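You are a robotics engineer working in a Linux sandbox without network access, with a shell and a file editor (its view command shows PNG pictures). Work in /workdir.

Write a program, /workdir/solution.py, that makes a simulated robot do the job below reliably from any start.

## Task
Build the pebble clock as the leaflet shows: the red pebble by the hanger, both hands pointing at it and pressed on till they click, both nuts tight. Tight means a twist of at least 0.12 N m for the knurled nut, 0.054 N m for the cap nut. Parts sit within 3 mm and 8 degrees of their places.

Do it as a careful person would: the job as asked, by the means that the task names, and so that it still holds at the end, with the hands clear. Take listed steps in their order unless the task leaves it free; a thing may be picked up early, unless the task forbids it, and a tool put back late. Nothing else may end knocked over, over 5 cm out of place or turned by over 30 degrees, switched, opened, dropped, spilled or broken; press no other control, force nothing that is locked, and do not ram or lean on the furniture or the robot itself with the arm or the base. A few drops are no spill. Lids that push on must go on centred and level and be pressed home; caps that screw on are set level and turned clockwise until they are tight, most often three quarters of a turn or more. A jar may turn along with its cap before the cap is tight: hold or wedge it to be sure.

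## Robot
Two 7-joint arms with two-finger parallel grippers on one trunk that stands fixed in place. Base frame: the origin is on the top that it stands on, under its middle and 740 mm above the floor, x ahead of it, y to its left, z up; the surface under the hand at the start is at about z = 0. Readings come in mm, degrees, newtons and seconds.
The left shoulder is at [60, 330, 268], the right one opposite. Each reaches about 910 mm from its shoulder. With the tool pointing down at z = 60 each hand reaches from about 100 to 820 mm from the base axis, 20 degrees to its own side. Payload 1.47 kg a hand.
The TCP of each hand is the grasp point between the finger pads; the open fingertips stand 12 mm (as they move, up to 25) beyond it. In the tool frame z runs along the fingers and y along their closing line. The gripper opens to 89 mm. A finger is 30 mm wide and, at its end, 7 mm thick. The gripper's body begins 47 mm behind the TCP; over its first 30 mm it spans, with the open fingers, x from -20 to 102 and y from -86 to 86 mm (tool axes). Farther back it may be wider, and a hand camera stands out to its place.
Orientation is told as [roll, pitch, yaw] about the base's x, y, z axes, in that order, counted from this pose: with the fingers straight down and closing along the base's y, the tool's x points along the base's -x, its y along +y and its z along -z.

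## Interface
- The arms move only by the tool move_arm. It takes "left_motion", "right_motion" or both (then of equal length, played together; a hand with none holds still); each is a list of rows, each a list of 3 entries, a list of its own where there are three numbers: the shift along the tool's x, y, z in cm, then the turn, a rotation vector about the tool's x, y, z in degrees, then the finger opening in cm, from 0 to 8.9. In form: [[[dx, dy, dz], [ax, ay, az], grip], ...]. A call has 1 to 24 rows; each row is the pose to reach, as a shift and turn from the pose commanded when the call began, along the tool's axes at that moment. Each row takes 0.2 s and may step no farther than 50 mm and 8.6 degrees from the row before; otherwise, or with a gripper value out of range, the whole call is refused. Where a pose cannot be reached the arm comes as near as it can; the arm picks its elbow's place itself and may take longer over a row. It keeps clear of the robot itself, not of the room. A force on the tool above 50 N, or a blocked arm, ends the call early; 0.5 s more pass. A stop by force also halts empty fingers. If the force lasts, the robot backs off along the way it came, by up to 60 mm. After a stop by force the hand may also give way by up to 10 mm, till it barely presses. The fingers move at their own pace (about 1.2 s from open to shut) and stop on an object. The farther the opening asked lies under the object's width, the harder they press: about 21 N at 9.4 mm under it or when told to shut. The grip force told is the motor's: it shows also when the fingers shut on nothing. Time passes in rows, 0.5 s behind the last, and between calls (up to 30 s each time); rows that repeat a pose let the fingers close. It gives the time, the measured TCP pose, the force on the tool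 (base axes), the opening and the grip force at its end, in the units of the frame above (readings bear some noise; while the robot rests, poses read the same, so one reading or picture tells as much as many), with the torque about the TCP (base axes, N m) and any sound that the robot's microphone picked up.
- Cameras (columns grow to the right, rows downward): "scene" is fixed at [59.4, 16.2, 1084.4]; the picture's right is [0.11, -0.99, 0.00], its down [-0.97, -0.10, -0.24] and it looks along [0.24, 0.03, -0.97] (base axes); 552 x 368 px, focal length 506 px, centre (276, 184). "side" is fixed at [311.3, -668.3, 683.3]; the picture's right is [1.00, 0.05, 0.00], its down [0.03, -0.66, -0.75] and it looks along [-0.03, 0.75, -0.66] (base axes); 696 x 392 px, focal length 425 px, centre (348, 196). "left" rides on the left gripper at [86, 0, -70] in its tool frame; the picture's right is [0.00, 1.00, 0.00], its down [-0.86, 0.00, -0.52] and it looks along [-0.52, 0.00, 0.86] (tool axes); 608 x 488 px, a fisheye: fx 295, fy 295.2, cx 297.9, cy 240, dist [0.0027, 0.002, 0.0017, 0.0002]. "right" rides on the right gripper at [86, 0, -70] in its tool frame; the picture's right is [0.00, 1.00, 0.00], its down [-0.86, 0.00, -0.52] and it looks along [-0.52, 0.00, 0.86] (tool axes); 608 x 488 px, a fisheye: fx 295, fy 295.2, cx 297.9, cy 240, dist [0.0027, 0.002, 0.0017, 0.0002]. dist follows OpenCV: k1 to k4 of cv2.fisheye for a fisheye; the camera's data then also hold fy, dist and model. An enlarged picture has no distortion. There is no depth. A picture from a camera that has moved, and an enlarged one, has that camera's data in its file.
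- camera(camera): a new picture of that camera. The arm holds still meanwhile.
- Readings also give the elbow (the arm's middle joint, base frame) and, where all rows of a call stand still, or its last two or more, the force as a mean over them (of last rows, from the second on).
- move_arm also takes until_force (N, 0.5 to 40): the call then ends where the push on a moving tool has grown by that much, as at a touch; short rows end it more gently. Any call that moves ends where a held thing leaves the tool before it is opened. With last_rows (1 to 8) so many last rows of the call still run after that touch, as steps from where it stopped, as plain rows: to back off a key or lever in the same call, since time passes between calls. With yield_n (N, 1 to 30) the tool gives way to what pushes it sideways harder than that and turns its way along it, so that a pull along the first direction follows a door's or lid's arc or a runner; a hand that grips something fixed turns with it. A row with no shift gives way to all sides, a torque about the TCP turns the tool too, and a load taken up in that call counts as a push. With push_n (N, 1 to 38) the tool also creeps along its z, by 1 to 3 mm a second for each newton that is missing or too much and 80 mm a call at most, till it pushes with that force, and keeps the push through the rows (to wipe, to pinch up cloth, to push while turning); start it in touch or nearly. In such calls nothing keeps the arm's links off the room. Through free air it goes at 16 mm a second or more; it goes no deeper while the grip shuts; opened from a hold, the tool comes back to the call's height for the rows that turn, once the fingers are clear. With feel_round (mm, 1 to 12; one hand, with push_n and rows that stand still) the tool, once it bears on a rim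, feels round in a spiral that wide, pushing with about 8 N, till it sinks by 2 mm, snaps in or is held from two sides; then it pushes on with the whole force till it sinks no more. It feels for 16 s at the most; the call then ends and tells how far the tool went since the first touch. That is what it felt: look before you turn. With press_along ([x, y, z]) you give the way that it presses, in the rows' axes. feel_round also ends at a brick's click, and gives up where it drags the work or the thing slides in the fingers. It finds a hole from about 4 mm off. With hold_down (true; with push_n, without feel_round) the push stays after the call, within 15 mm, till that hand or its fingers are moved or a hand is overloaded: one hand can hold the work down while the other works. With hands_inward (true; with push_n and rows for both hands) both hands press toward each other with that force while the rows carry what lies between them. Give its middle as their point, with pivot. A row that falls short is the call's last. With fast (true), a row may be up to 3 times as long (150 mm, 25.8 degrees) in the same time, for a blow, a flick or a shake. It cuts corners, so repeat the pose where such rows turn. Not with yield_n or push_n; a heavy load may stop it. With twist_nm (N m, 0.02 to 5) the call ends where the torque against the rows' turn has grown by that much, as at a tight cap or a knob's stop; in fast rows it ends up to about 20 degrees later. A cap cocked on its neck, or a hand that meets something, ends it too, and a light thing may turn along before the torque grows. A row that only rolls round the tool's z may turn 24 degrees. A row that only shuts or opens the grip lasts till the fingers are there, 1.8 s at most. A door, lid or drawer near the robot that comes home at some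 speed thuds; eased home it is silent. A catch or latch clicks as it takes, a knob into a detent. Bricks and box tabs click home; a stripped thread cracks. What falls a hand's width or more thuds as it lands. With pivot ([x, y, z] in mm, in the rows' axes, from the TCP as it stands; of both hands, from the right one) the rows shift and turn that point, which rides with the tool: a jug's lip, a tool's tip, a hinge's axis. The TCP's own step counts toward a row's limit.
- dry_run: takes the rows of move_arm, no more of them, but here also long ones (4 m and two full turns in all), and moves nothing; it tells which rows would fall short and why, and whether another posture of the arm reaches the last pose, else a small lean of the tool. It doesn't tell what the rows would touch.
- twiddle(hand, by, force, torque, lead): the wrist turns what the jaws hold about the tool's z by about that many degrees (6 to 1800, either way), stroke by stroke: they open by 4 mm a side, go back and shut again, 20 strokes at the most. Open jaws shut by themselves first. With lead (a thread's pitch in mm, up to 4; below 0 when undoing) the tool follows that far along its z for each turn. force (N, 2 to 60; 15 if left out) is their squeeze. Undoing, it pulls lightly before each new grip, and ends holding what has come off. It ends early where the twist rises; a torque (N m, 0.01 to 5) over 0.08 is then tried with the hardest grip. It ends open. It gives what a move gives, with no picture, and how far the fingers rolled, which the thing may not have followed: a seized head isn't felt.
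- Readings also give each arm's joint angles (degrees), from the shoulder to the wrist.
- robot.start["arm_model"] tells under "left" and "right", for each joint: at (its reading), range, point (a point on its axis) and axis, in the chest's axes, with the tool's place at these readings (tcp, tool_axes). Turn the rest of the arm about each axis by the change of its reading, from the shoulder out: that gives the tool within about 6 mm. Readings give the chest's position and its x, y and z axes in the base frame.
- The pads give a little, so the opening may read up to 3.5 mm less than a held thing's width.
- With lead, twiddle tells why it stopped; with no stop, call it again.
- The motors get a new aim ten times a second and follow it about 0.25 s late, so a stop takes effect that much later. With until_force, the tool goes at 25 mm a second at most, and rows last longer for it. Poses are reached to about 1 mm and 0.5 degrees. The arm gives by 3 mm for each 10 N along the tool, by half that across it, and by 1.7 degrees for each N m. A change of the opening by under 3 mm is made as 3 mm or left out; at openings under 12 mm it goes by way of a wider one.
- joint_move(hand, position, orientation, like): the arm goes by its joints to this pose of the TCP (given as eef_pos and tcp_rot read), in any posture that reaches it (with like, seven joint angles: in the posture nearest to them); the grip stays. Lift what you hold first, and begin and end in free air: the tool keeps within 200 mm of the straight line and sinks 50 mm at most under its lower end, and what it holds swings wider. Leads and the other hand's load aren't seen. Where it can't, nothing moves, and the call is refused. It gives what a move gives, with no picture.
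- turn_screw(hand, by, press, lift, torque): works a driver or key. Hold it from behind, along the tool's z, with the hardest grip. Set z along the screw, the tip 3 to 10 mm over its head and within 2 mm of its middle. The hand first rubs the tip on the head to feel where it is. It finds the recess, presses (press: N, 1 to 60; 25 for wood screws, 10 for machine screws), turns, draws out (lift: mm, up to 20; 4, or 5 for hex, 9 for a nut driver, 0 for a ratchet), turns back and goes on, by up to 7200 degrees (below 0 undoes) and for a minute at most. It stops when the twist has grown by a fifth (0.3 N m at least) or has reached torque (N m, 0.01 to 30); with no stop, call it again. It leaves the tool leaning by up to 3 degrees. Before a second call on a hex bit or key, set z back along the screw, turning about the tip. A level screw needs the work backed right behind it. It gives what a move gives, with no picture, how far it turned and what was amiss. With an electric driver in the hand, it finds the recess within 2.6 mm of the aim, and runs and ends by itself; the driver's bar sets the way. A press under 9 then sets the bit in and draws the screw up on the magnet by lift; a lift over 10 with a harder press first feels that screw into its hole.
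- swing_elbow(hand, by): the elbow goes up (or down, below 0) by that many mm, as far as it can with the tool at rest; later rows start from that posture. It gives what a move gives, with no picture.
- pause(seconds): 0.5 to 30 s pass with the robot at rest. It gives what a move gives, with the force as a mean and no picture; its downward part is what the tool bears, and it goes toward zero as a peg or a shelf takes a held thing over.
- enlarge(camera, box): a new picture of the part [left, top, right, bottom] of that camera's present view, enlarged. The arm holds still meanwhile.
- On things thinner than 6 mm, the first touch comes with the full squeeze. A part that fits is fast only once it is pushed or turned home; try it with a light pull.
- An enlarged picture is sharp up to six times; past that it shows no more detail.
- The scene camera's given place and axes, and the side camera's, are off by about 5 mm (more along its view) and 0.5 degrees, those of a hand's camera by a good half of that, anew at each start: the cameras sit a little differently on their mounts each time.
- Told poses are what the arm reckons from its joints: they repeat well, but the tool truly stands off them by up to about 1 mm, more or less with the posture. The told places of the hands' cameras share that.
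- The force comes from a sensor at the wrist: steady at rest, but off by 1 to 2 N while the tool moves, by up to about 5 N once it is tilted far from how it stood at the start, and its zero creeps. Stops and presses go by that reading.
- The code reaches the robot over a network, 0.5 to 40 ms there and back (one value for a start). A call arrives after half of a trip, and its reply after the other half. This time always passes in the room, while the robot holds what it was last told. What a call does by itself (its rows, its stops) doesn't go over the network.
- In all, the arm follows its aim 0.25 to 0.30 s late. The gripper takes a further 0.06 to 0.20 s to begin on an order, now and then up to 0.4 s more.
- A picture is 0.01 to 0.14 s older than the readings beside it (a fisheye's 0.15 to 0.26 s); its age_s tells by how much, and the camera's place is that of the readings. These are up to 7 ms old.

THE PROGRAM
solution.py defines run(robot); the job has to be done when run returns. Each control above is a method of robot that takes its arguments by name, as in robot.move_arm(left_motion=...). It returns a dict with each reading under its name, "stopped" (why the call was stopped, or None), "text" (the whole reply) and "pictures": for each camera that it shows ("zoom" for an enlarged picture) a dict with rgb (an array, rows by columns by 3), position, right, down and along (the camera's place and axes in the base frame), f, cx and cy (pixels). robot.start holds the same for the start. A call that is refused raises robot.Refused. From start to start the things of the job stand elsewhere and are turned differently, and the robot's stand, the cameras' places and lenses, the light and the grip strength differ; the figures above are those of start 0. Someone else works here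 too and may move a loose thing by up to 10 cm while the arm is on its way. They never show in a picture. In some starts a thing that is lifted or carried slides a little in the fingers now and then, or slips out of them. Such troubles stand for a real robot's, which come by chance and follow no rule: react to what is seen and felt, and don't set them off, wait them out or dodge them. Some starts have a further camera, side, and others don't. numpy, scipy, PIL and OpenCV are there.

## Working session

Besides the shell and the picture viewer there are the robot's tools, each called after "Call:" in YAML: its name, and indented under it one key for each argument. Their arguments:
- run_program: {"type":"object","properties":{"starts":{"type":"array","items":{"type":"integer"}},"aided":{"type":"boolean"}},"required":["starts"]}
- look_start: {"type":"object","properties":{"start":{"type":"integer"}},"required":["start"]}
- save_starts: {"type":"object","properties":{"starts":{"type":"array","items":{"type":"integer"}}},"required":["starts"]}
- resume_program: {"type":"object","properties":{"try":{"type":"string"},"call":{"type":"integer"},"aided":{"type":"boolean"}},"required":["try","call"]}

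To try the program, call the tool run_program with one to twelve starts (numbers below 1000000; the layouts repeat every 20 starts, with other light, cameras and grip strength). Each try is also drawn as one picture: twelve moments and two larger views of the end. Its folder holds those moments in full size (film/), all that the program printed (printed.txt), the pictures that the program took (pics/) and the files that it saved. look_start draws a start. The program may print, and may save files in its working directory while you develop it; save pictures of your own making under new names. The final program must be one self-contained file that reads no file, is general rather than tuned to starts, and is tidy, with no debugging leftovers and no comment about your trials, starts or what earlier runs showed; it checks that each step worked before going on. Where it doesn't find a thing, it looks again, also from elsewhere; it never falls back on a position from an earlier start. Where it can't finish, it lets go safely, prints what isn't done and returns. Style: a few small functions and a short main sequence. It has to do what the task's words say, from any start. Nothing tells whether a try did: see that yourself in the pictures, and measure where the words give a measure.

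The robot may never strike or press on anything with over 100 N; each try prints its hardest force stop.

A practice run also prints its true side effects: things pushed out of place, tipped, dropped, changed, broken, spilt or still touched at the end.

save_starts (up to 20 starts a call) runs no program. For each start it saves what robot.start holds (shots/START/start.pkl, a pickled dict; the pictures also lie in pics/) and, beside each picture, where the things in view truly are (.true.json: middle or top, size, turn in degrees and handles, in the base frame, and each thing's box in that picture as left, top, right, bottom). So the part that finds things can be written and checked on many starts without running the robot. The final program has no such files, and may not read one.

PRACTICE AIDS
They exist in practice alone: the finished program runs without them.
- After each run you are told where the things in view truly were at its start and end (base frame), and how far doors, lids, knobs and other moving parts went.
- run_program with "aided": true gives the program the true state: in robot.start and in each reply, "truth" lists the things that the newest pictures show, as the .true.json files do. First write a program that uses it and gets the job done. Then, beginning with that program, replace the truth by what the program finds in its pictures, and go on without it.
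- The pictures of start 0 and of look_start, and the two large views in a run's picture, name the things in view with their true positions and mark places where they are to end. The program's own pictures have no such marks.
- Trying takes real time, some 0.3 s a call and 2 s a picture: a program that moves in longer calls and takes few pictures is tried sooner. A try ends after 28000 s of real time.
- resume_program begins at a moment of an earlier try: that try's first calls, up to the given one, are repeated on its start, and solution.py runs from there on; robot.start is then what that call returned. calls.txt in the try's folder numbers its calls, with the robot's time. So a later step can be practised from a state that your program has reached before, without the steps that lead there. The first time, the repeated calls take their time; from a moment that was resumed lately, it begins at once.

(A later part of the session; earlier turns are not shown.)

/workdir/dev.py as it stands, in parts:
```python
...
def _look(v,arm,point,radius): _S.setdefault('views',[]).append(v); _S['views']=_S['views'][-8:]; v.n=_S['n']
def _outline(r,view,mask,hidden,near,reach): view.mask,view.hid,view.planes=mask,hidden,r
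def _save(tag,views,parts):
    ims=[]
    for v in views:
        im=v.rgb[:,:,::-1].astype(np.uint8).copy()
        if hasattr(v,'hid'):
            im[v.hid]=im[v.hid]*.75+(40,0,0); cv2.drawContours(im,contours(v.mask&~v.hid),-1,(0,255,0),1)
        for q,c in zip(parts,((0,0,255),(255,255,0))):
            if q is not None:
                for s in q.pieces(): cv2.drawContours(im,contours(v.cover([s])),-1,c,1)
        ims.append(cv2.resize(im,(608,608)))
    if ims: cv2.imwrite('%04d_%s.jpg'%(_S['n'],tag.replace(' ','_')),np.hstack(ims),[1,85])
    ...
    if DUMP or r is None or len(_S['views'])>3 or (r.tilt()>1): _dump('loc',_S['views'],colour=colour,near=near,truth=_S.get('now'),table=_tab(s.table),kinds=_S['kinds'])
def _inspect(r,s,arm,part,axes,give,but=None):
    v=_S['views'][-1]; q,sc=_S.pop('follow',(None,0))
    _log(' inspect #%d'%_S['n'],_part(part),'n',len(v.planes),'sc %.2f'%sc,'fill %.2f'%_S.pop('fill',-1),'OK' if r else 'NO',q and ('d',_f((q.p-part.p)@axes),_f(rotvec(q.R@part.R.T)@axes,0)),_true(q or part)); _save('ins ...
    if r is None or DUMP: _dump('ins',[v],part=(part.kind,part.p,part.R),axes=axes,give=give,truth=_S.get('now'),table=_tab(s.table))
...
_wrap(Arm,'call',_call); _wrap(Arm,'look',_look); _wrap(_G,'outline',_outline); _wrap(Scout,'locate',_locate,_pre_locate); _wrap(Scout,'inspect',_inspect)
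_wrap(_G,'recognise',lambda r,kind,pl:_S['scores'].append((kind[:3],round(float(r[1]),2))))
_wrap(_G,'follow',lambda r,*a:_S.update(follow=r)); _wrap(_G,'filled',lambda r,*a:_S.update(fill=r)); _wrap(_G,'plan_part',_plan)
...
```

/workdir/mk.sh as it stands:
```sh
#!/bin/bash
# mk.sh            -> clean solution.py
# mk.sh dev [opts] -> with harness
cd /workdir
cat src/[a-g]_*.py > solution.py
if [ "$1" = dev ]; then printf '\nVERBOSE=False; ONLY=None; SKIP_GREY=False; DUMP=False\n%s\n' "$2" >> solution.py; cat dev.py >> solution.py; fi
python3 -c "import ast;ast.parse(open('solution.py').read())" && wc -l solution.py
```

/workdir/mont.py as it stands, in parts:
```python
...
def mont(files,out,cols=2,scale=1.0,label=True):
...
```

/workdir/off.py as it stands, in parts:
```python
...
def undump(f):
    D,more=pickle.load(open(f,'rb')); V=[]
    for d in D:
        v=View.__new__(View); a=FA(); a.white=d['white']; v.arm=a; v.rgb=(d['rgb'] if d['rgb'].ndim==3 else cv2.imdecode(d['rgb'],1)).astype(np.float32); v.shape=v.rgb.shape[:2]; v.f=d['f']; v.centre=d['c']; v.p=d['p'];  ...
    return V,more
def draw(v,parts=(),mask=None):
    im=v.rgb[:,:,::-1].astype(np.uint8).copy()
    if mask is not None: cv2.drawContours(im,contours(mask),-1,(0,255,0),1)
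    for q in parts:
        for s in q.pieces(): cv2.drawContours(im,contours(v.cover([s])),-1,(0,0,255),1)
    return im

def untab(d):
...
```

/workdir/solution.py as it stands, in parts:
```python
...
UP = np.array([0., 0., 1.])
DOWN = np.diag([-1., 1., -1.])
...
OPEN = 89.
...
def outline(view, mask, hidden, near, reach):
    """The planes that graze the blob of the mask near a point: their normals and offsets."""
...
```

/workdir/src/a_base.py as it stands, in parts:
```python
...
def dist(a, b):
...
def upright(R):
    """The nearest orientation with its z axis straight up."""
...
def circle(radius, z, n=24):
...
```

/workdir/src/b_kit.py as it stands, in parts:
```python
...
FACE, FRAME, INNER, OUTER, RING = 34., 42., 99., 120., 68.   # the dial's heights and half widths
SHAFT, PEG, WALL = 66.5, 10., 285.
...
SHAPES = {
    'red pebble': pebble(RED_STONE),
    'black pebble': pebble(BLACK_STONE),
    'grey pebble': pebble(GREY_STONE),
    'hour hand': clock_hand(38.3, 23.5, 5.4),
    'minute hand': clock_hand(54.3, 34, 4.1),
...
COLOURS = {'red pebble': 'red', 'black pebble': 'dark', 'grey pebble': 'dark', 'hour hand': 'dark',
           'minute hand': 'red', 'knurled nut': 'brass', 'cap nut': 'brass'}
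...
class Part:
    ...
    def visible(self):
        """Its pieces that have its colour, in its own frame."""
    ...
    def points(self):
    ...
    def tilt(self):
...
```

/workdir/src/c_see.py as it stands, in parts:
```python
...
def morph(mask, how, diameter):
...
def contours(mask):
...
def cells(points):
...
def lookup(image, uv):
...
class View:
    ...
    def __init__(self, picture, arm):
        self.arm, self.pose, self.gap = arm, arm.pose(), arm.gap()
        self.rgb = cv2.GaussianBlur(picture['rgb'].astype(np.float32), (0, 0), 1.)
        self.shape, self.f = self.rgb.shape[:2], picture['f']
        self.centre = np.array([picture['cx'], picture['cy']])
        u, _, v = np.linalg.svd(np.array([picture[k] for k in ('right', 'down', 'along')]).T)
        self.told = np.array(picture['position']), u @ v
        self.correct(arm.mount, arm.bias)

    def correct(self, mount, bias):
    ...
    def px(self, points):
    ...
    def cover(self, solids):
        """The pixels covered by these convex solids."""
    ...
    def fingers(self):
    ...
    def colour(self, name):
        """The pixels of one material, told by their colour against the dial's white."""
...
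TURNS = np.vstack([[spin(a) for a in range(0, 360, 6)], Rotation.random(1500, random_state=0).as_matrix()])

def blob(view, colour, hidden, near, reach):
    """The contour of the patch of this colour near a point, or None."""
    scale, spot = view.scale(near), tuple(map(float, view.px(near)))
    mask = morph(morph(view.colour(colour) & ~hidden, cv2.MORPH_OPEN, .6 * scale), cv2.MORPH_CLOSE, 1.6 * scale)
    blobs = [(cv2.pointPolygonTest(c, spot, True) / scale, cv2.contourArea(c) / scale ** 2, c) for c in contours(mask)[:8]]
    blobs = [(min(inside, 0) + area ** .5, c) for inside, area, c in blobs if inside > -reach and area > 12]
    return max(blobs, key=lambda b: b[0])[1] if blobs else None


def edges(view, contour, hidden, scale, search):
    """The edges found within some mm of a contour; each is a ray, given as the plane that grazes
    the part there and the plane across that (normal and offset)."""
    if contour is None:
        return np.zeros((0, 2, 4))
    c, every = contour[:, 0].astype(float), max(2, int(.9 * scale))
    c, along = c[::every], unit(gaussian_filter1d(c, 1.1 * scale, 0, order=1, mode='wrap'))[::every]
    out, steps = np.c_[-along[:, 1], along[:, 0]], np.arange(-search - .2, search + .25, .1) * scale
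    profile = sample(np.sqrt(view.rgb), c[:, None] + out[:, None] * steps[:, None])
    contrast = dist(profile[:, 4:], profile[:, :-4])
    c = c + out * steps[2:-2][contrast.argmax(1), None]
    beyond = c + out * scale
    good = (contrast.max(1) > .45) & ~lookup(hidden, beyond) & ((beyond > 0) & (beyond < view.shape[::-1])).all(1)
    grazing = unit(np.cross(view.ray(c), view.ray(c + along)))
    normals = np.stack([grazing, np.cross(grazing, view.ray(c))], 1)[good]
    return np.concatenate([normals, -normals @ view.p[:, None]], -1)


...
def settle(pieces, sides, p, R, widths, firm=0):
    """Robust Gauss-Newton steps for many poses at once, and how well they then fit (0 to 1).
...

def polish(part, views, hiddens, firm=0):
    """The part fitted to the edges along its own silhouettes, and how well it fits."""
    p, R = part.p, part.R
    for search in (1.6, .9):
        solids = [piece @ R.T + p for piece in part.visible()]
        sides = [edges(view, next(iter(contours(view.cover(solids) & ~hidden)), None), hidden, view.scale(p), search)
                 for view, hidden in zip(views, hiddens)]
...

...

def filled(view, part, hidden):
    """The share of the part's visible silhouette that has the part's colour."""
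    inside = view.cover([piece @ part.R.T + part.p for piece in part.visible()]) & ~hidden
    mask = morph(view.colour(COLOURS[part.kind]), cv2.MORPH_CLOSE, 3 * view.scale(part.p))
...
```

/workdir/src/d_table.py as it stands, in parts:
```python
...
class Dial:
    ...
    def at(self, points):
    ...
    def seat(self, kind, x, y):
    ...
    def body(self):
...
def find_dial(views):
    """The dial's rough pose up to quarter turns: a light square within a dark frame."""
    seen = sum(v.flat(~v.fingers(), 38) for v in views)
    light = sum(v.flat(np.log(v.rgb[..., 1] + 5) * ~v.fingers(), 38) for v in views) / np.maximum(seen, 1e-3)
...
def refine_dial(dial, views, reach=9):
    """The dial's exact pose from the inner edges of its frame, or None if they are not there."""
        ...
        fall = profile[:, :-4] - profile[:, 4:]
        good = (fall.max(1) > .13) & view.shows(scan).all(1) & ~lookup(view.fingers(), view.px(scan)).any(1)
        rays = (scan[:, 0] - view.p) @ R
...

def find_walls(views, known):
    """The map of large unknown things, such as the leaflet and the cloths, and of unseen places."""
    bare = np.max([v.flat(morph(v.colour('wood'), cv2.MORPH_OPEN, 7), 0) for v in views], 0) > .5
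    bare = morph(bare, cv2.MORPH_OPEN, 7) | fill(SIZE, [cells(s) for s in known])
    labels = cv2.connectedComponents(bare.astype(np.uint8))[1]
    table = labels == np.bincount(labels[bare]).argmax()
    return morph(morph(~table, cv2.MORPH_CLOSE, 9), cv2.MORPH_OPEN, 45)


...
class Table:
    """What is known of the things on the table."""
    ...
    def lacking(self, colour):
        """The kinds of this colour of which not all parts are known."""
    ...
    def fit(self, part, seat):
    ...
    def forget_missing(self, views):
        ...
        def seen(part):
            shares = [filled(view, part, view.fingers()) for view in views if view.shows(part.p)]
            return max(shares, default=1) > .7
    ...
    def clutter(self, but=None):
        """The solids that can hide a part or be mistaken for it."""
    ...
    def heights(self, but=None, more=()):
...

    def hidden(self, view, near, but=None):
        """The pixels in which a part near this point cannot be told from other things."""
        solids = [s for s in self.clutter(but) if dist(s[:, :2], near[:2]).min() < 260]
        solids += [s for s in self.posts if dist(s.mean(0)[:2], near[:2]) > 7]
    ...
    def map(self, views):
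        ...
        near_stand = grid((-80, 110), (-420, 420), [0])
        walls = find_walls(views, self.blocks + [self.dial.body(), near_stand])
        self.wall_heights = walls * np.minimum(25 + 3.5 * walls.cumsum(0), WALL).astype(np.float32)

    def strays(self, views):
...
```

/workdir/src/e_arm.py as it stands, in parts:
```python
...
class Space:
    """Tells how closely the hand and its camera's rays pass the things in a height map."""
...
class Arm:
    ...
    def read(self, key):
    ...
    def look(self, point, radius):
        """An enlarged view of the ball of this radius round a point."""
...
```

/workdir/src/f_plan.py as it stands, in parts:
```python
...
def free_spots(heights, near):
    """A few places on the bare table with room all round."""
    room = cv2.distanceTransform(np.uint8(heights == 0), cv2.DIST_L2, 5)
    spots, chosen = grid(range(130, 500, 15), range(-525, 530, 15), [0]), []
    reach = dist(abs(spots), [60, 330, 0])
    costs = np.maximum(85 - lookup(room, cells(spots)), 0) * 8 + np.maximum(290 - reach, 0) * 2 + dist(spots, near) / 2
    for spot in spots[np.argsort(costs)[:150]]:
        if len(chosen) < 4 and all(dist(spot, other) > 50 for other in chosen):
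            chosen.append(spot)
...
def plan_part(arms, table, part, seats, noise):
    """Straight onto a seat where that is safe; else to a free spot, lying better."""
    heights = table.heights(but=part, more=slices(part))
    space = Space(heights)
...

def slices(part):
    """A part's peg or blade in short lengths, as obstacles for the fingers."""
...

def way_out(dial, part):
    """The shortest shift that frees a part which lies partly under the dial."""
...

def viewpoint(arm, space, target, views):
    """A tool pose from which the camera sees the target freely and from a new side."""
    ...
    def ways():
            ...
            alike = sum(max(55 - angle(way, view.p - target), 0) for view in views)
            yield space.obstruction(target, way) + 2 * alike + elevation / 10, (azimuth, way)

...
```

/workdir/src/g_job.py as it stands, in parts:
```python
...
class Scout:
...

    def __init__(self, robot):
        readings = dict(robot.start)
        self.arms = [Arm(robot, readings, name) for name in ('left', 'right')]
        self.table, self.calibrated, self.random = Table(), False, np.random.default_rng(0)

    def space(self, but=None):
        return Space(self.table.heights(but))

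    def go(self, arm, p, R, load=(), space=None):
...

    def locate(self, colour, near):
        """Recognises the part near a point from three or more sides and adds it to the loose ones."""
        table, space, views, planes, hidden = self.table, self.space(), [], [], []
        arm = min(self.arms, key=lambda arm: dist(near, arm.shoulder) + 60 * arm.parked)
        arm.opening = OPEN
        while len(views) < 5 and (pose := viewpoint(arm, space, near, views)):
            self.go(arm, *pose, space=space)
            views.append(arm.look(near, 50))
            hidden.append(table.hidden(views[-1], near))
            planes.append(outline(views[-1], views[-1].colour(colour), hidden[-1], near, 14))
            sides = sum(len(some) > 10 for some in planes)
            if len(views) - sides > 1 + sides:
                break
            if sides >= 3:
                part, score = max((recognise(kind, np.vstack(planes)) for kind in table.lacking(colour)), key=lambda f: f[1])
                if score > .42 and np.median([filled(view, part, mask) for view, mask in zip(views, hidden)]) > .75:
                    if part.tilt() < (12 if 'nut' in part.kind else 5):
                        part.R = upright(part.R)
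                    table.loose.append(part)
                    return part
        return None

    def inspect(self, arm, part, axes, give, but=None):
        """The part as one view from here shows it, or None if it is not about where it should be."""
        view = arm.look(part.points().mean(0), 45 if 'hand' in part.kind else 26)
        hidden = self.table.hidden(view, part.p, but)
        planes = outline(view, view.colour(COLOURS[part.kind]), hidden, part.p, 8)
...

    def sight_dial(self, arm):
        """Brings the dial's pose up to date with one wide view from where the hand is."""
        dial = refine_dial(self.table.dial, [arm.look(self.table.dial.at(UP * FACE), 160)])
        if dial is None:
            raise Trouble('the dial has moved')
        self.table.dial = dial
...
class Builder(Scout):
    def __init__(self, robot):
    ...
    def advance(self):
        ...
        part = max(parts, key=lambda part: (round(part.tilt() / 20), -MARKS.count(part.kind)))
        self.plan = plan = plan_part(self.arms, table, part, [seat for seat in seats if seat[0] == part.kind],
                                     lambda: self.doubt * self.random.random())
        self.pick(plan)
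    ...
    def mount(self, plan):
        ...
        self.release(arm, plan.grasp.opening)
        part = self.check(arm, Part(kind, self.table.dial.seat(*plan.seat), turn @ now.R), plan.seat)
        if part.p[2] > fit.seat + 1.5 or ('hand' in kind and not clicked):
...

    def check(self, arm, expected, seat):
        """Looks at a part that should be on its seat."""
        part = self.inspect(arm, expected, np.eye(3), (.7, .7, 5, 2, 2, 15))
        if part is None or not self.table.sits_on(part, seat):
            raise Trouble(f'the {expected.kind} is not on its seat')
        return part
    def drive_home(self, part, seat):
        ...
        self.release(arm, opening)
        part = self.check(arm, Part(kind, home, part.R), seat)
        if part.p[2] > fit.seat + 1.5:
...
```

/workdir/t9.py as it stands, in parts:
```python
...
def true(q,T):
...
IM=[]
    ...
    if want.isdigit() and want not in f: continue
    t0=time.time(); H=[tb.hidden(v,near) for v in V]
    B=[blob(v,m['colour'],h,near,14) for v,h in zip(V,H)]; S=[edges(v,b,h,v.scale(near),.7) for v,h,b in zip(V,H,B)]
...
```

View /workdir/v/a.png

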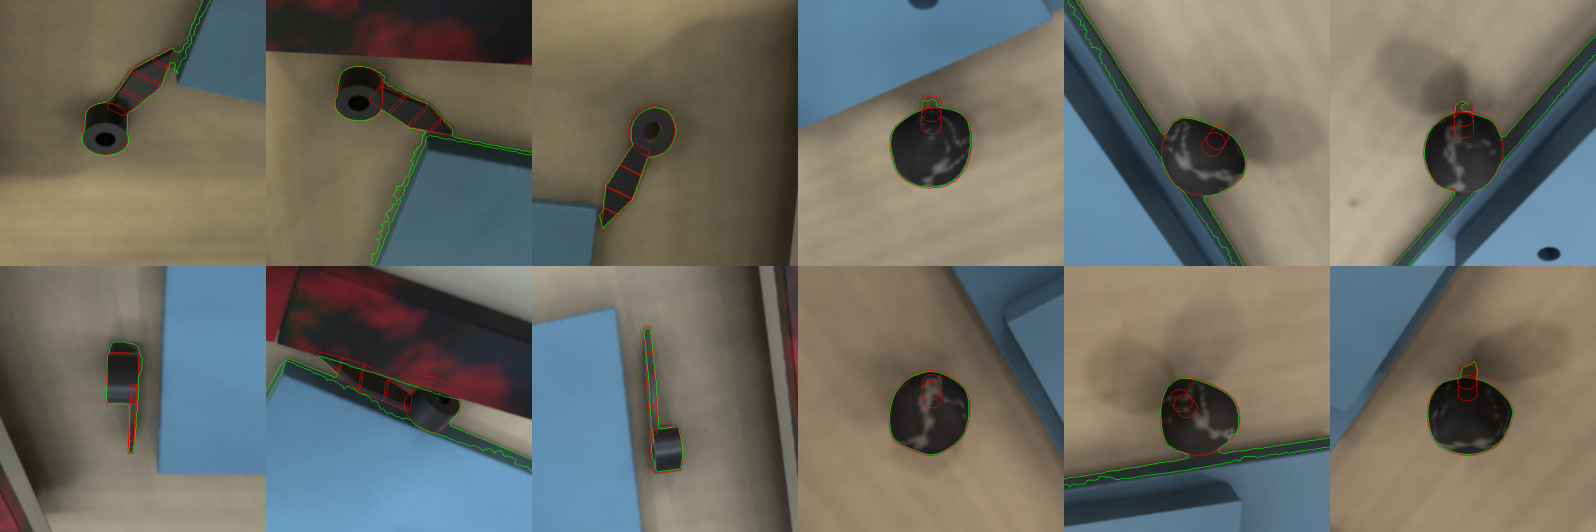

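```bash
cd /workdir && python3 - <<'E'
def sub(f,a,b,n=1):
    s=open(f).read(); assert s.count(a)>=1,(f,a); open(f,'w').write(s.replace(a,b,n))
C='src/c_see.py'; G='src/g_job.py'; P='src/f_plan.py'
s=open(C).read()
a,b=s.index("def blob("),s.index("def edges(")
s=s[:a]+'''def outline(view, colour, hidden, near, reach):
    """The edges of the patch of this colour near a point."""
    scale, spot = view.scale(near), tuple(map(float, view.px(near)))
    mask = morph(morph(view.colour(colour) & ~hidden, cv2.MORPH_OPEN, .6 * scale), cv2.MORPH_CLOSE, 1.6 * scale)
    blobs = [(cv2.pointPolygonTest(c, spot, True) / scale, cv2.contourArea(c) / scale ** 2, c) for c in contours(mask)[:8]]
    blobs = sorted((b for b in blobs if b[0] > -reach and b[1] > 12), key=lambda b: -min(b[0], 0) - b[1] ** .5)
    return edges(view, [c for _, _, c in blobs], hidden, scale, .7)


'''+s[b:]
s=s.replace('''def edges(view, contour, hidden, scale, search):
    """The edges found within some mm of a contour; each is a ray, given as the plane that grazes
    the part there and the plane across that (normal and offset)."""
    if contour is None:
        return np.zeros((0, 2, 4))
    c, every = contour[:, 0].astype(float)''','''def edges(view, borders, hidden, scale, search):
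    """The edges found within some mm of the first border. Each is a ray, given as the plane that
    grazes the part there and the plane across that (normal and offset)."""
    if not borders:
        return np.zeros((0, 2, 4))
    c, every = borders[0][:, 0].astype(float)''')
a=s.index("def polish(")
s=s[:a]+'''def polish(part, views, firm=0):
    """The part fitted to the edges along its own silhouettes, and how well it fits."""
    p, R = part.p, part.R
    for search in (1.6, .9):
        solids = [piece @ R.T + p for piece in part.visible()]
        sides = [edges(v, contours(v.cover(solids) & ~v.hidden), v.hidden, v.scale(p), search) for v in views]
        if sum(map(len, sides)) < 10:
            return part, 0
        (p,), (R,), (score,) = settle(part.visible(), sides, p[None], R[None], (.8, .5, .3, .3, .3), firm)
    part = Part(part.kind, p, R)
    return part, score * (np.median([filled(view, part, view.hidden) for view in views]) > .72)


def stiffness(axes, give):
    """A hold on a pose that may be off by so much along and about the axes."""
    frame = np.kron(np.eye(2), axes)
    return frame @ np.diag(.5 / np.square(give)) @ frame.T


def recognise(kind, views, sides, near):
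    """The pose of such a part that best explains the views, upright if in doubt, and how well."""
    pieces, rays = Part(kind, UP, DOWN).visible(), np.vstack(sides)
    middle = least_squares(lambda x: rays.reshape(-1, 4) @ np.r_[x, 1], near, loss='cauchy', f_scale=15).x
    R = TURNS if 'pebble' in kind else TURNS[:600]
    p = middle - R @ np.mean([piece.mean(0) for piece in pieces], 0)
    for every, widths, keep in ((len(rays) // 70 + 1, (7, 3, 1.5, .8), 120), (2, (1.5, 1, .6, .4, .3), 10), (1, (.3,) * 6, 1)):
        p, R, score = settle(pieces, [side[::every] for side in sides], p, R, widths)
        best = np.argsort(-score * (1 + .05 * (R[:, 2, 2] > .98)))[:keep]
        p, R = p[best], R[best]
    flip = kind == 'knurled nut' and R[0, 2, 2] < 0
    part, score = polish(Part(kind, p[0], R[0] @ DOWN if flip else R[0]), views)
    if part.tilt() < (12 if 'nut' in kind else 5):
        return polish(Part(kind, part.p, upright(part.R)), views, stiffness(np.eye(3), (9, 9, 9, .01, .01, 9)))
    return part, score


def follow(part, view, firm):
    """The part near its expected pose as one view shows it, and how well it fits."""
    rays = outline(view, COLOURS[part.kind], view.hidden, part.p, 8)
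    if len(rays) < 10:
        return part, 0
    p, R, _ = settle(part.visible(), [rays], part.p[None], part.R[None], (5, 3, 2, 1.2, .8, .5, .4), firm)
    return polish(Part(part.kind, p[0], R[0]), [view], firm)


'''+s[s.index("def filled("):]
s=s.replace("def outline(view, colour, hidden, near, reach)","def outline(view, colour, near, reach)").replace("view.colour(colour) & ~hidden, cv2","view.colour(colour) & ~view.hidden, cv2").replace("in blobs], hidden, scale","in blobs], scale").replace("def edges(view, borders, hidden, scale","def edges(view, borders, scale").replace("~lookup(hidden, beyond)","~lookup(view.hidden, beyond)").replace("~v.hidden), v.hidden, v.scale","~v.hidden), v.scale").replace("COLOURS[part.kind], view.hidden, part.p","COLOURS[part.kind], part.p")
s=s.replace("def filled(view, part, hidden)","def filled(view, part)").replace("in part.visible()]) & ~hidden","in part.visible()]) & ~view.hidden").replace("filled(view, part, view.hidden)","filled(view, part)")
s=s.replace("        self.correct(arm.mount, arm.bias)\n","        self.hidden = self.correct(arm.mount, arm.bias).fingers()\n")
open(C,'w').write(s)
D='src/d_table.py'
sub(D,"filled(view, part, view.fingers())","filled(view, part)")
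s=open(D).read(); s=s.replace("v.fingers()","v.hidden").replace("view.fingers()","view.hidden")
s=s.replace('''    def hidden(self, view, near, but=None):
        """The pixels in which a part near this point cannot be told from other things."""''','''    def screen(self, view, near, but=None):
        """Hides the pixels in which a part near this point cannot be told from other things."""''').replace("        return morph(view.cover(solids) | view.hidden, cv2.MORPH_DILATE, 2.4 * view.scale(near))","        view.hidden = morph(view.cover(solids) | view.hidden, cv2.MORPH_DILATE, 2.4 * view.scale(near))\n        return view")
open(D,'w').write(s)
s=open(G).read()
a,b=s.index("    def locate("),s.index("    def sight_dial(")
s=s[:a]+'''    def locate(self, colour, near):
        """Recognises the part near a point from three or more sides and adds it to the loose ones."""
        table, space, views, sides = self.table, self.space(), [], []
        arm = min(self.arms, key=lambda arm: dist(near, arm.shoulder) + 60 * arm.parked)
        arm.opening = OPEN
        while len(views) < 5 and (pose := viewpoint(arm, space, near, views)):
            self.go(arm, *pose, space=space)
            views.append(table.screen(arm.look(near, 50), near))
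            sides.append(outline(views[-1], colour, near, 14))
            good = sum(len(side) > 10 for side in sides)
            if len(views) - good > 1 + good:
                break
            if good >= 3:
                part, score = max((recognise(kind, views, sides, near) for kind in table.lacking(colour)), key=lambda f: f[1])
                if score > (.52 if 'nut' in part.kind else .64):
                    table.loose.append(part)
                    return part
        return None

    def inspect(self, arm, part, axes, give):
        """The part as one view from here shows it, or None if it is not about where it should be."""
        view = self.table.screen(arm.look(part.points().mean(0), 45 if 'hand' in part.kind else 26), part.p)
        seen, score = follow(part, view, stiffness(axes, give))
        return seen if score > .5 else None

'''+s[b:]
open(G,'w').write(s)
sub(D,"def screen(self, view, near, but=None)","def screen(self, view, near)"); sub(D,"self.clutter(but) if dist","self.clutter() if dist")
s=open(P).read()
a,b=s.index("def slices("),s.index("def way_out(")
s=s[:a]+s[b:]; s=s.replace("more=slices(part)","more=part.pieces()[1:]"); open(P,'w').write(s)
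s=open('dev.py').read()
s=s.replace("def _outline(r,view,mask,hidden,near,reach): view.mask,view.hid,view.planes=mask,hidden,r","def _outline(r,view,colour,near,reach): view.mask,view.hid,view.planes=view.colour(colour),view.hidden,r")
s=s.replace("lambda r,kind,pl:_S","lambda r,kind,*a:_S").replace("def _inspect(r,s,arm,part,axes,give,but=None)","def _inspect(r,s,arm,part,axes,give)")
s=s.replace("for s in q.pieces(): cv2.drawContours(im,contours(v.cover([s])),-1,c,1)","cv2.drawContours(im,contours(v.cover(q.pieces())),-1,c,1)")
open('dev.py','w').write(s)
s=open('off.py').read()
s=s.replace("v.told=(v.p,v.A); V.append(v)","v.told=(v.p,v.A); v.hidden=v.fingers(); V.append(v)").replace("for s in q.pieces(): cv2.drawContours(im,contours(v.cover([s])),-1,(0,0,255),1)","cv2.drawContours(im,contours(v.cover(q.pieces())),-1,(0,0,255),1)")
open('off.py','w').write(s)
s=open('t9.py').read()
a=s.index("    t0=time.time()")
s=s[:a]+'''    t0=time.time(); [tb.screen(v,near) for v in V]; S=[outline(v,m['colour'],near,14) for v in V]
    if sum(len(s)>10 for s in S)<3: print(f[9:-7],'few'); continue
    F=sorted((recognise(k,V,S,near) for k in SHAPES if COLOURS[k]==m['colour']),key=lambda f:-f[1]); q,s=F[0]
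    print(f[14:-7],q.kind[:6],'%.2f(%.2f)'%(s,F[1][1]),true(q,m['truth']),'%.1fs'%(time.time()-t0))
    if s<.6:
        for v in V: IM.append(cv2.resize(draw(v,[q],v.colour(m['colour'])&~v.hidden)[70:-70,70:-70],(266,266),interpolation=cv2.INTER_AREA))
if IM: mont(IM[:24],'v/a.png',6,1,False)
'''
open('t9.py','w').write(s)
E
python3 t9.py 023 | sed 's/np.float64//g; s/, /,/g' | paste - - | column -t -s$'\t'
```

```text
bash: column: command not found
```

```bash
cd /workdir && python3 t9.py 023 | sed 's/np.float64//g; s/, /,/g' | paste - - 
```

```text
0/0084 hour h 0.80(0.00) d[-0.2,0.3,0.0] t0/0 y-0 0.9s	0/0091 knurle 0.61(0.51) d[-0.1,0.8,0.8] t0/0 y136 0.2s
0/0098 cap nu 0.56(0.00) none z18.9 t0 0.2s	0/0104 black  0.77(0.61) d[0.4,1.2,0.8] t70/66 y0 0.6s
0/0117 minute 0.73(0.00) d[-0.4,1.1,0.2] t26/26 y-6 0.4s	0/0125 red pe 0.90(0.00) d[0.1,0.8,0.9] t0/0 y1 0.4s
0/0133 black  0.89(0.57) d[-1.2,0.3,0.7] t0/0 y-1 0.6s	0/0140 black  0.86(0.59) d[-1.2,0.7,0.5] t0/0 y-1 0.7s
0/0150 grey p 0.75(0.56) d[0.1,0.6,0.4] t0/0 y-1 0.6s	0/0156 grey p 0.76(0.58) d[0.3,0.7,0.4] t0/0 y-1 0.6s
0/0163 grey p 0.74(0.53) d[0.2,0.4,0.3] t0/0 y-1 0.6s	0/0171 grey p 0.71(0.61) d[0.0,0.2,0.5] t0/0 y-0 0.6s
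0/0178 grey p 0.76(0.61) d[0.0,0.3,0.6] t0/0 y0 0.7s	0/0184 grey p 0.78(0.52) d[-0.1,0.4,0.2] t0/0 y-0 0.6s
0/0191 grey p 0.67(0.60) d[-0.0,1.3,0.6] t6/0 y3 0.5s	0/0197 grey p 0.77(0.56) d[0.1,0.5,0.5] t0/0 y-0 0.6s
12/0076 grey p 0.69(0.56) d[0.5,0.7,-0.1] t9/0 y-5 0.6s	12/0083 grey p 0.78(0.59) d[0.8,1.3,0.2] t0/0 y-1 0.6s
12/0090 grey p 0.74(0.55) d[0.6,0.8,0.2] t0/0 y0 0.6s	12/0097 grey p 0.80(0.56) d[0.8,1.5,0.2] t0/0 y0 0.6s
12/0105 grey p 0.71(0.53) d[0.8,1.1,-0.1] t0/0 y-0 0.6s	12/0112 grey p 0.76(0.54) d[0.4,1.2,0.4] t0/0 y-0 0.6s
12/0120 grey p 0.73(0.51) d[0.4,1.5,0.9] t0/0 y-1 0.6s	12/0126 grey p 0.78(0.55) d[0.6,1.2,0.9] t0/0 y0 0.6s
12/0143 hour h 0.79(0.67) d[0.2,0.3,-0.0] t0/0 y-0 0.7s	12/0151 knurle 0.62(0.54) d[0.6,0.6,1.0] t0/0 y164 0.2s
12/0157 cap nu 0.59(0.00) none z19.3 t0 0.2s	12/0164 black  0.84(0.64) d[1.1,0.7,0.2] t0/0 y1 0.6s
12/0170 red pe 0.82(0.00) d[1.6,0.7,0.7] t0/0 y-0 0.3s	12/0177 black  0.84(0.51) d[0.6,0.4,0.1] t0/0 y0 0.6s
12/0189 black  0.81(0.59) d[0.2,-0.5,0.3] t0/0 y1 0.8s	12/0201 minute 0.74(0.00) d[0.3,0.2,-0.2] t0/0 y-0 0.4s
2/0085 hour h 0.68(0.00) d[-0.4,-1.1,0.9] t90/90 y90 0.6s	2/0092 knurle 0.67(0.58) d[-0.5,-0.6,1.3] t0/0 y16 0.2s
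2/0099 cap nu 0.75(0.51) none z13.1 t0 0.2s	2/0106 black  0.79(0.60) d[-0.9,-0.9,0.4] t0/0 y0 0.6s
2/0113 red pe 0.84(0.00) d[-0.8,-0.9,0.5] t0/0 y-0 0.3s	2/0122 black  0.83(0.54) d[-1.8,-0.9,-0.0] t0/0 y-1 0.6s
2/0129 black  0.85(0.60) d[-0.6,-1.8,0.2] t0/0 y-0 0.7s	2/0147 minute 0.77(0.00) d[-1.5,-0.9,-0.2] t0/0 y0 0.4s
2/0156 grey p 0.76(0.55) d[-0.8,-0.6,0.5] t0/0 y0 0.6s	2/0164 grey p 0.73(0.56) d[-0.7,-0.4,0.3] t0/0 y-1 0.6s
2/0170 grey p 0.78(0.60) d[-0.1,-0.3,0.4] t0/0 y0 0.6s	2/0178 grey p 0.80(0.60) d[-0.1,-0.7,0.3] t0/0 y0 0.6s
2/0188 grey p 0.74(0.51) d[-0.3,-0.6,0.3] t0/0 y-2 0.6s	2/0196 grey p 0.78(0.59) d[-0.4,-0.4,0.5] t0/0 y-0 0.6s
2/0204 grey p 0.77(0.58) d[-0.4,-1.1,0.4] t0/0 y1 0.6s	2/0210 grey p 0.71(0.56) d[-0.1,-1.1,0.4] t0/0 y-1 0.6s
7/0074 grey p 0.79(0.54) d[-0.4,0.5,0.5] t0/0 y0 0.6s	7/0081 grey p 0.74(0.60) d[-0.4,0.6,0.4] t0/0 y-1 0.6s
7/0088 grey p 0.81(0.56) d[-0.2,0.3,0.3] t0/0 y0 0.6s	7/0095 grey p 0.79(0.54) d[-0.5,0.1,0.2] t0/0 y-0 0.6s
7/0104 grey p 0.82(0.59) d[-0.3,0.2,0.3] t0/0 y-0 0.6s	7/0113 grey p 0.77(0.52) d[-0.5,0.3,0.4] t0/0 y0 0.6s
7/0121 grey p 0.77(0.56) d[-0.2,0.4,0.4] t0/0 y0 0.6s	7/0128 grey p 0.77(0.63) d[-0.2,0.3,0.3] t0/0 y-0 0.6s
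7/0137 red pe 0.86(0.63) d[-0.6,1.4,-0.1] t64/64 y1 0.3s	7/0143 knurle 0.61(0.56) d[0.4,1.4,1.2] t0/0 y1 0.2s
7/0150 cap nu 0.64(0.48) none z13.1 t0 0.2s	7/0157 black  0.85(0.62) d[1.0,1.6,0.4] t0/0 y0 0.6s
7/0170 black  0.86(0.57) d[-1.3,1.4,0.2] t0/0 y-0 0.8s	7/0177 black  0.89(0.60) d[-0.6,1.4,0.2] t0/0 y-1 0.6s
7/0184 hour h 0.85(0.00) d[-0.5,1.6,0.1] t0/0 y-0 0.7s	7/0201 minute 0.81(0.00) d[-0.3,0.5,0.1] t0/0 y-0 0.4s
```

```bash
cd /workdir && python3 - <<'E'
def sub(f,a,b,n=1):
    s=open(f).read(); assert s.count(a)>=1,(f,a); open(f,'w').write(s.replace(a,b,n))
C='src/c_see.py'; G='src/g_job.py'; P='src/f_plan.py'
sub(C,'''    """The pose of such a part that best explains the views, upright if in doubt, and how well."""''','''    """Such a part posed to explain the views, and how well it fits their edges and their patches."""''')
sub(C,"p, R, score = settle(pieces, [side[::every] for side in sides], p, R, widths)\n        best = np.argsort(-score *","p, R, scores = settle(pieces, [side[::every] for side in sides], p, R, widths)\n        best = np.argsort(-scores *")
sub(C,'''    if part.tilt() < (12 if 'nut' in kind else 5):
        return polish(Part(kind, part.p, upright(part.R)), views, stiffness(np.eye(3), (9, 9, 9, .01, .01, 9)))
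    return part, score
''','''    if part.tilt() < (4.5 if 'hand' in kind else 14):
        part, score = polish(Part(kind, part.p, upright(part.R)), views, stiffness(np.eye(3), (9, 9, 9, .01, .01, 9)))
    return part, score, scores.max()
''')
sub(G,'''                part, score = max((recognise(kind, views, sides, near) for kind in table.lacking(colour)), key=lambda f: f[1])
                if score > (.52 if 'nut' in part.kind else .64):
''','''                fits = [recognise(kind, views, sides, near) for kind in SHAPES if COLOURS[kind] == colour]
                part, score, _ = max(fits, key=lambda fit: fit[1] * fit[2])
                if score > (.5 if 'nut' in part.kind else .62) and part.kind in table.lacking(colour):
''')
sub(G,'''        dial = refine_dial(self.table.dial, [arm.look(self.table.dial.at(UP * FACE), 160)])
        if dial is None:
''','''        views = [arm.look(self.table.dial.at(UP * FACE), 160)]
        dial = refine_dial(self.table.dial, views, 16)
        dial = dial and refine_dial(dial, views, 3)
        if dial is None:
''')
sub(G,'''        """Looks at a part that should be on its seat."""
        part = self.inspect(arm, expected, np.eye(3), (.7, .7, 5, 2, 2, 15))
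''','''        """Looks at a part that should be on its seat, turned like this."""
        self.sight_dial(arm)
        part = self.inspect(arm, Part(seat[0], self.table.dial.seat(*seat), R), np.eye(3), (.7, .7, 5, 2, 2, 15))
''')
sub(G,"def check(self, arm, expected, seat)","def check(self, arm, seat, R)"); sub(G,"the {expected.kind} is not on","the {seat[0]} is not on")
sub(G,"self.check(arm, Part(kind, self.table.dial.seat(*plan.seat), turn @ now.R), plan.seat)","self.check(arm, plan.seat, turn @ now.R)")
sub(G,"self.check(arm, Part(kind, home, part.R), seat)","self.check(arm, seat, part.R)")
s=open('dev.py').read(); s=s.replace("round(float(r[1]),2))))","round(float(r[1]),2),round(float(r[2]),2))))"); open('dev.py','w').write(s)
s=open('t9.py').read(); s=s.replace("key=lambda f:-f[1]); q,s=F[0]","key=lambda f:-f[1]*f[2]); q,s,_=F[0]").replace("%(s,F[1][1])","%(s,F[1][1]*F[1][2]/(s*F[0][2]+1e-9))"); open('t9.py','w').write(s)
E
cat > t10.py <<'E'
exec(open('off.py').read())
IM=[]
for f in sorted(glob.glob('runs/023*/*_survey.pk')):
    V,m=undump(f); tb=untab(undump(sorted(glob.glob(f.rsplit('/',1)[0]+'/*_loc.pk'))[-1])[1]['table']); tb.wall_heights=cv2.imdecode(m['walls'],0).astype(np.float32)*2
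    H=tb.heights(); im=cv2.applyColorMap(np.uint8(np.clip(np.sqrt(H)*15,0,255)),cv2.COLORMAP_TURBO)
    for s in free_spots(H,np.array([300,-200,0])): cv2.circle(im,tuple(int(x) for x in cells(s)),8,(255,255,255),-1)
    IM.append(cv2.resize(im[::-1,::-1],None,fx=.5,fy=.5))
mont(IM,'v/a.png',2,1,False)
E
python3 t10.py
```

```text
(no output)
```

View /workdir/v/a.png

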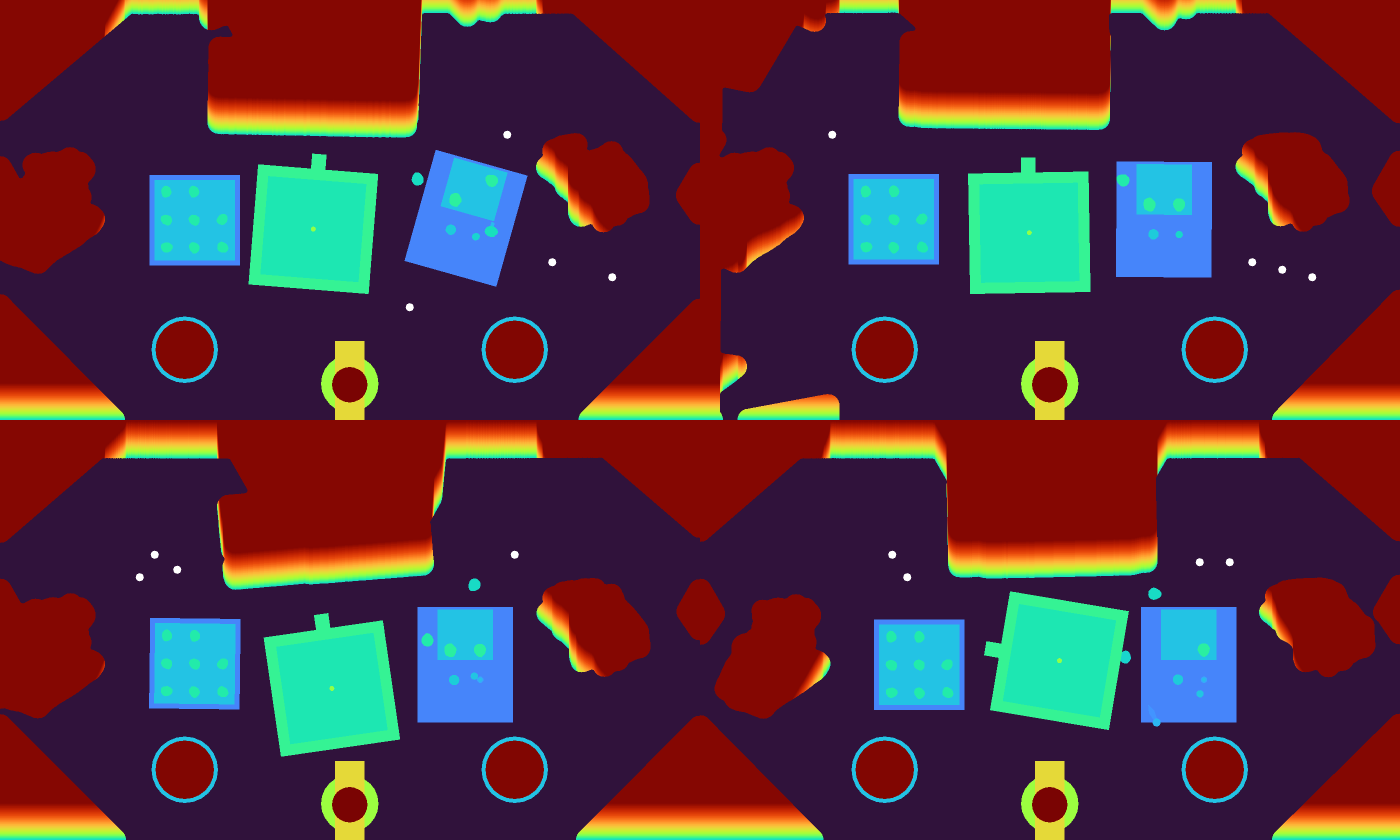

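```bash
cd /workdir && python3 - <<'E'
def sub(f,a,b,n=1):
    s=open(f).read(); assert s.count(a)>=1,(f,a); open(f,'w').write(s.replace(a,b,n))
D='src/d_table.py'; G='src/g_job.py'; P='src/f_plan.py'
sub(D,'''    """The map of large unknown things, such as the leaflet and the cloths, and of unseen places."""''','''    """Safe heights for unseen places and large unknown things; the largest is the leaflet, leaning back."""''')
sub(D,'''    labels = cv2.connectedComponents(bare.astype(np.uint8))[1]
    table = labels == np.bincount(labels[bare]).argmax()
    return morph(morph(~table, cv2.MORPH_CLOSE, 9), cv2.MORPH_OPEN, 45)
''','''    walls = morph(morph(~largest(bare), cv2.MORPH_CLOSE, 9), cv2.MORPH_OPEN, 45)
    leaflet = largest(walls)
    heights = np.where(leaflet, 25 + 3.5 * leaflet.cumsum(0), 45 + cv2.distanceTransform(np.uint8(walls), cv2.DIST_L2, 3))
    return np.float32(np.minimum(heights, WALL) * walls)
''')
sub(D,'''def find_walls(''','''def largest(mask):
    labels = cv2.connectedComponents(np.uint8(mask))[1]
    return labels == np.bincount(labels[mask]).argmax()


def find_walls(''')
sub(D,'''        walls = find_walls(views, self.blocks + [self.dial.body(), near_stand])
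        self.wall_heights = walls * np.minimum(25 + 3.5 * walls.cumsum(0), WALL).astype(np.float32)
''','''        self.wall_heights = find_walls(views, self.blocks + [self.dial.body(), near_stand])
''')
sub(P,"range(130, 500, 15)","range(130, 560, 15)"); sub(P,"np.maximum(290 - reach, 0) * 2","np.maximum(340 - reach, 0) * 2"); sub(P,"len(chosen) < 4 and all(dist(spot, other) > 50","len(chosen) < 5 and all(dist(spot, other) > 70"); sub(P,"[:150]","[:250]")
sub(P,"def viewpoint(arm, space, target, views):","def viewpoint(arm, space, target, views, noise):"); sub(P,"+ 2 * alike + elevation / 10,","+ 2 * alike + elevation / 10 + noise(),")
sub(G,"viewpoint(arm, space, near, views))","viewpoint(arm, space, near, views, self.noise))")
sub(G,'''self.table, self.calibrated, self.random = Table(), False, np.random.default_rng(0)

    def space(self, but=None):
        return Space(self.table.heights(but))
''','''self.table, self.calibrated = Table(), False
        self.doubt, self.random = 0, np.random.default_rng(0)

    def noise(self):
        """A random cost, so that what has failed is tried in another way."""
        return self.doubt * self.random.random()

    def space(self):
        return Space(self.table.heights())
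''')
sub(G,'''    def __init__(self, robot):
        super().__init__(robot)
        self.plan, self.doubt = None, 0
''','''    plan = None
''')
sub(G,'''[seat for seat in seats if seat[0] == part.kind],
                                     lambda: self.doubt * self.random.random())''','''[seat for seat in seats if seat[0] == part.kind], self.noise)''')
E
sed -i "s/tb.wall_heights=.*/tb.map(V)/" t10.py; python3 t10.py; ./mk.sh dev "DUMP=True"
```

```text
1468 solution.py
```

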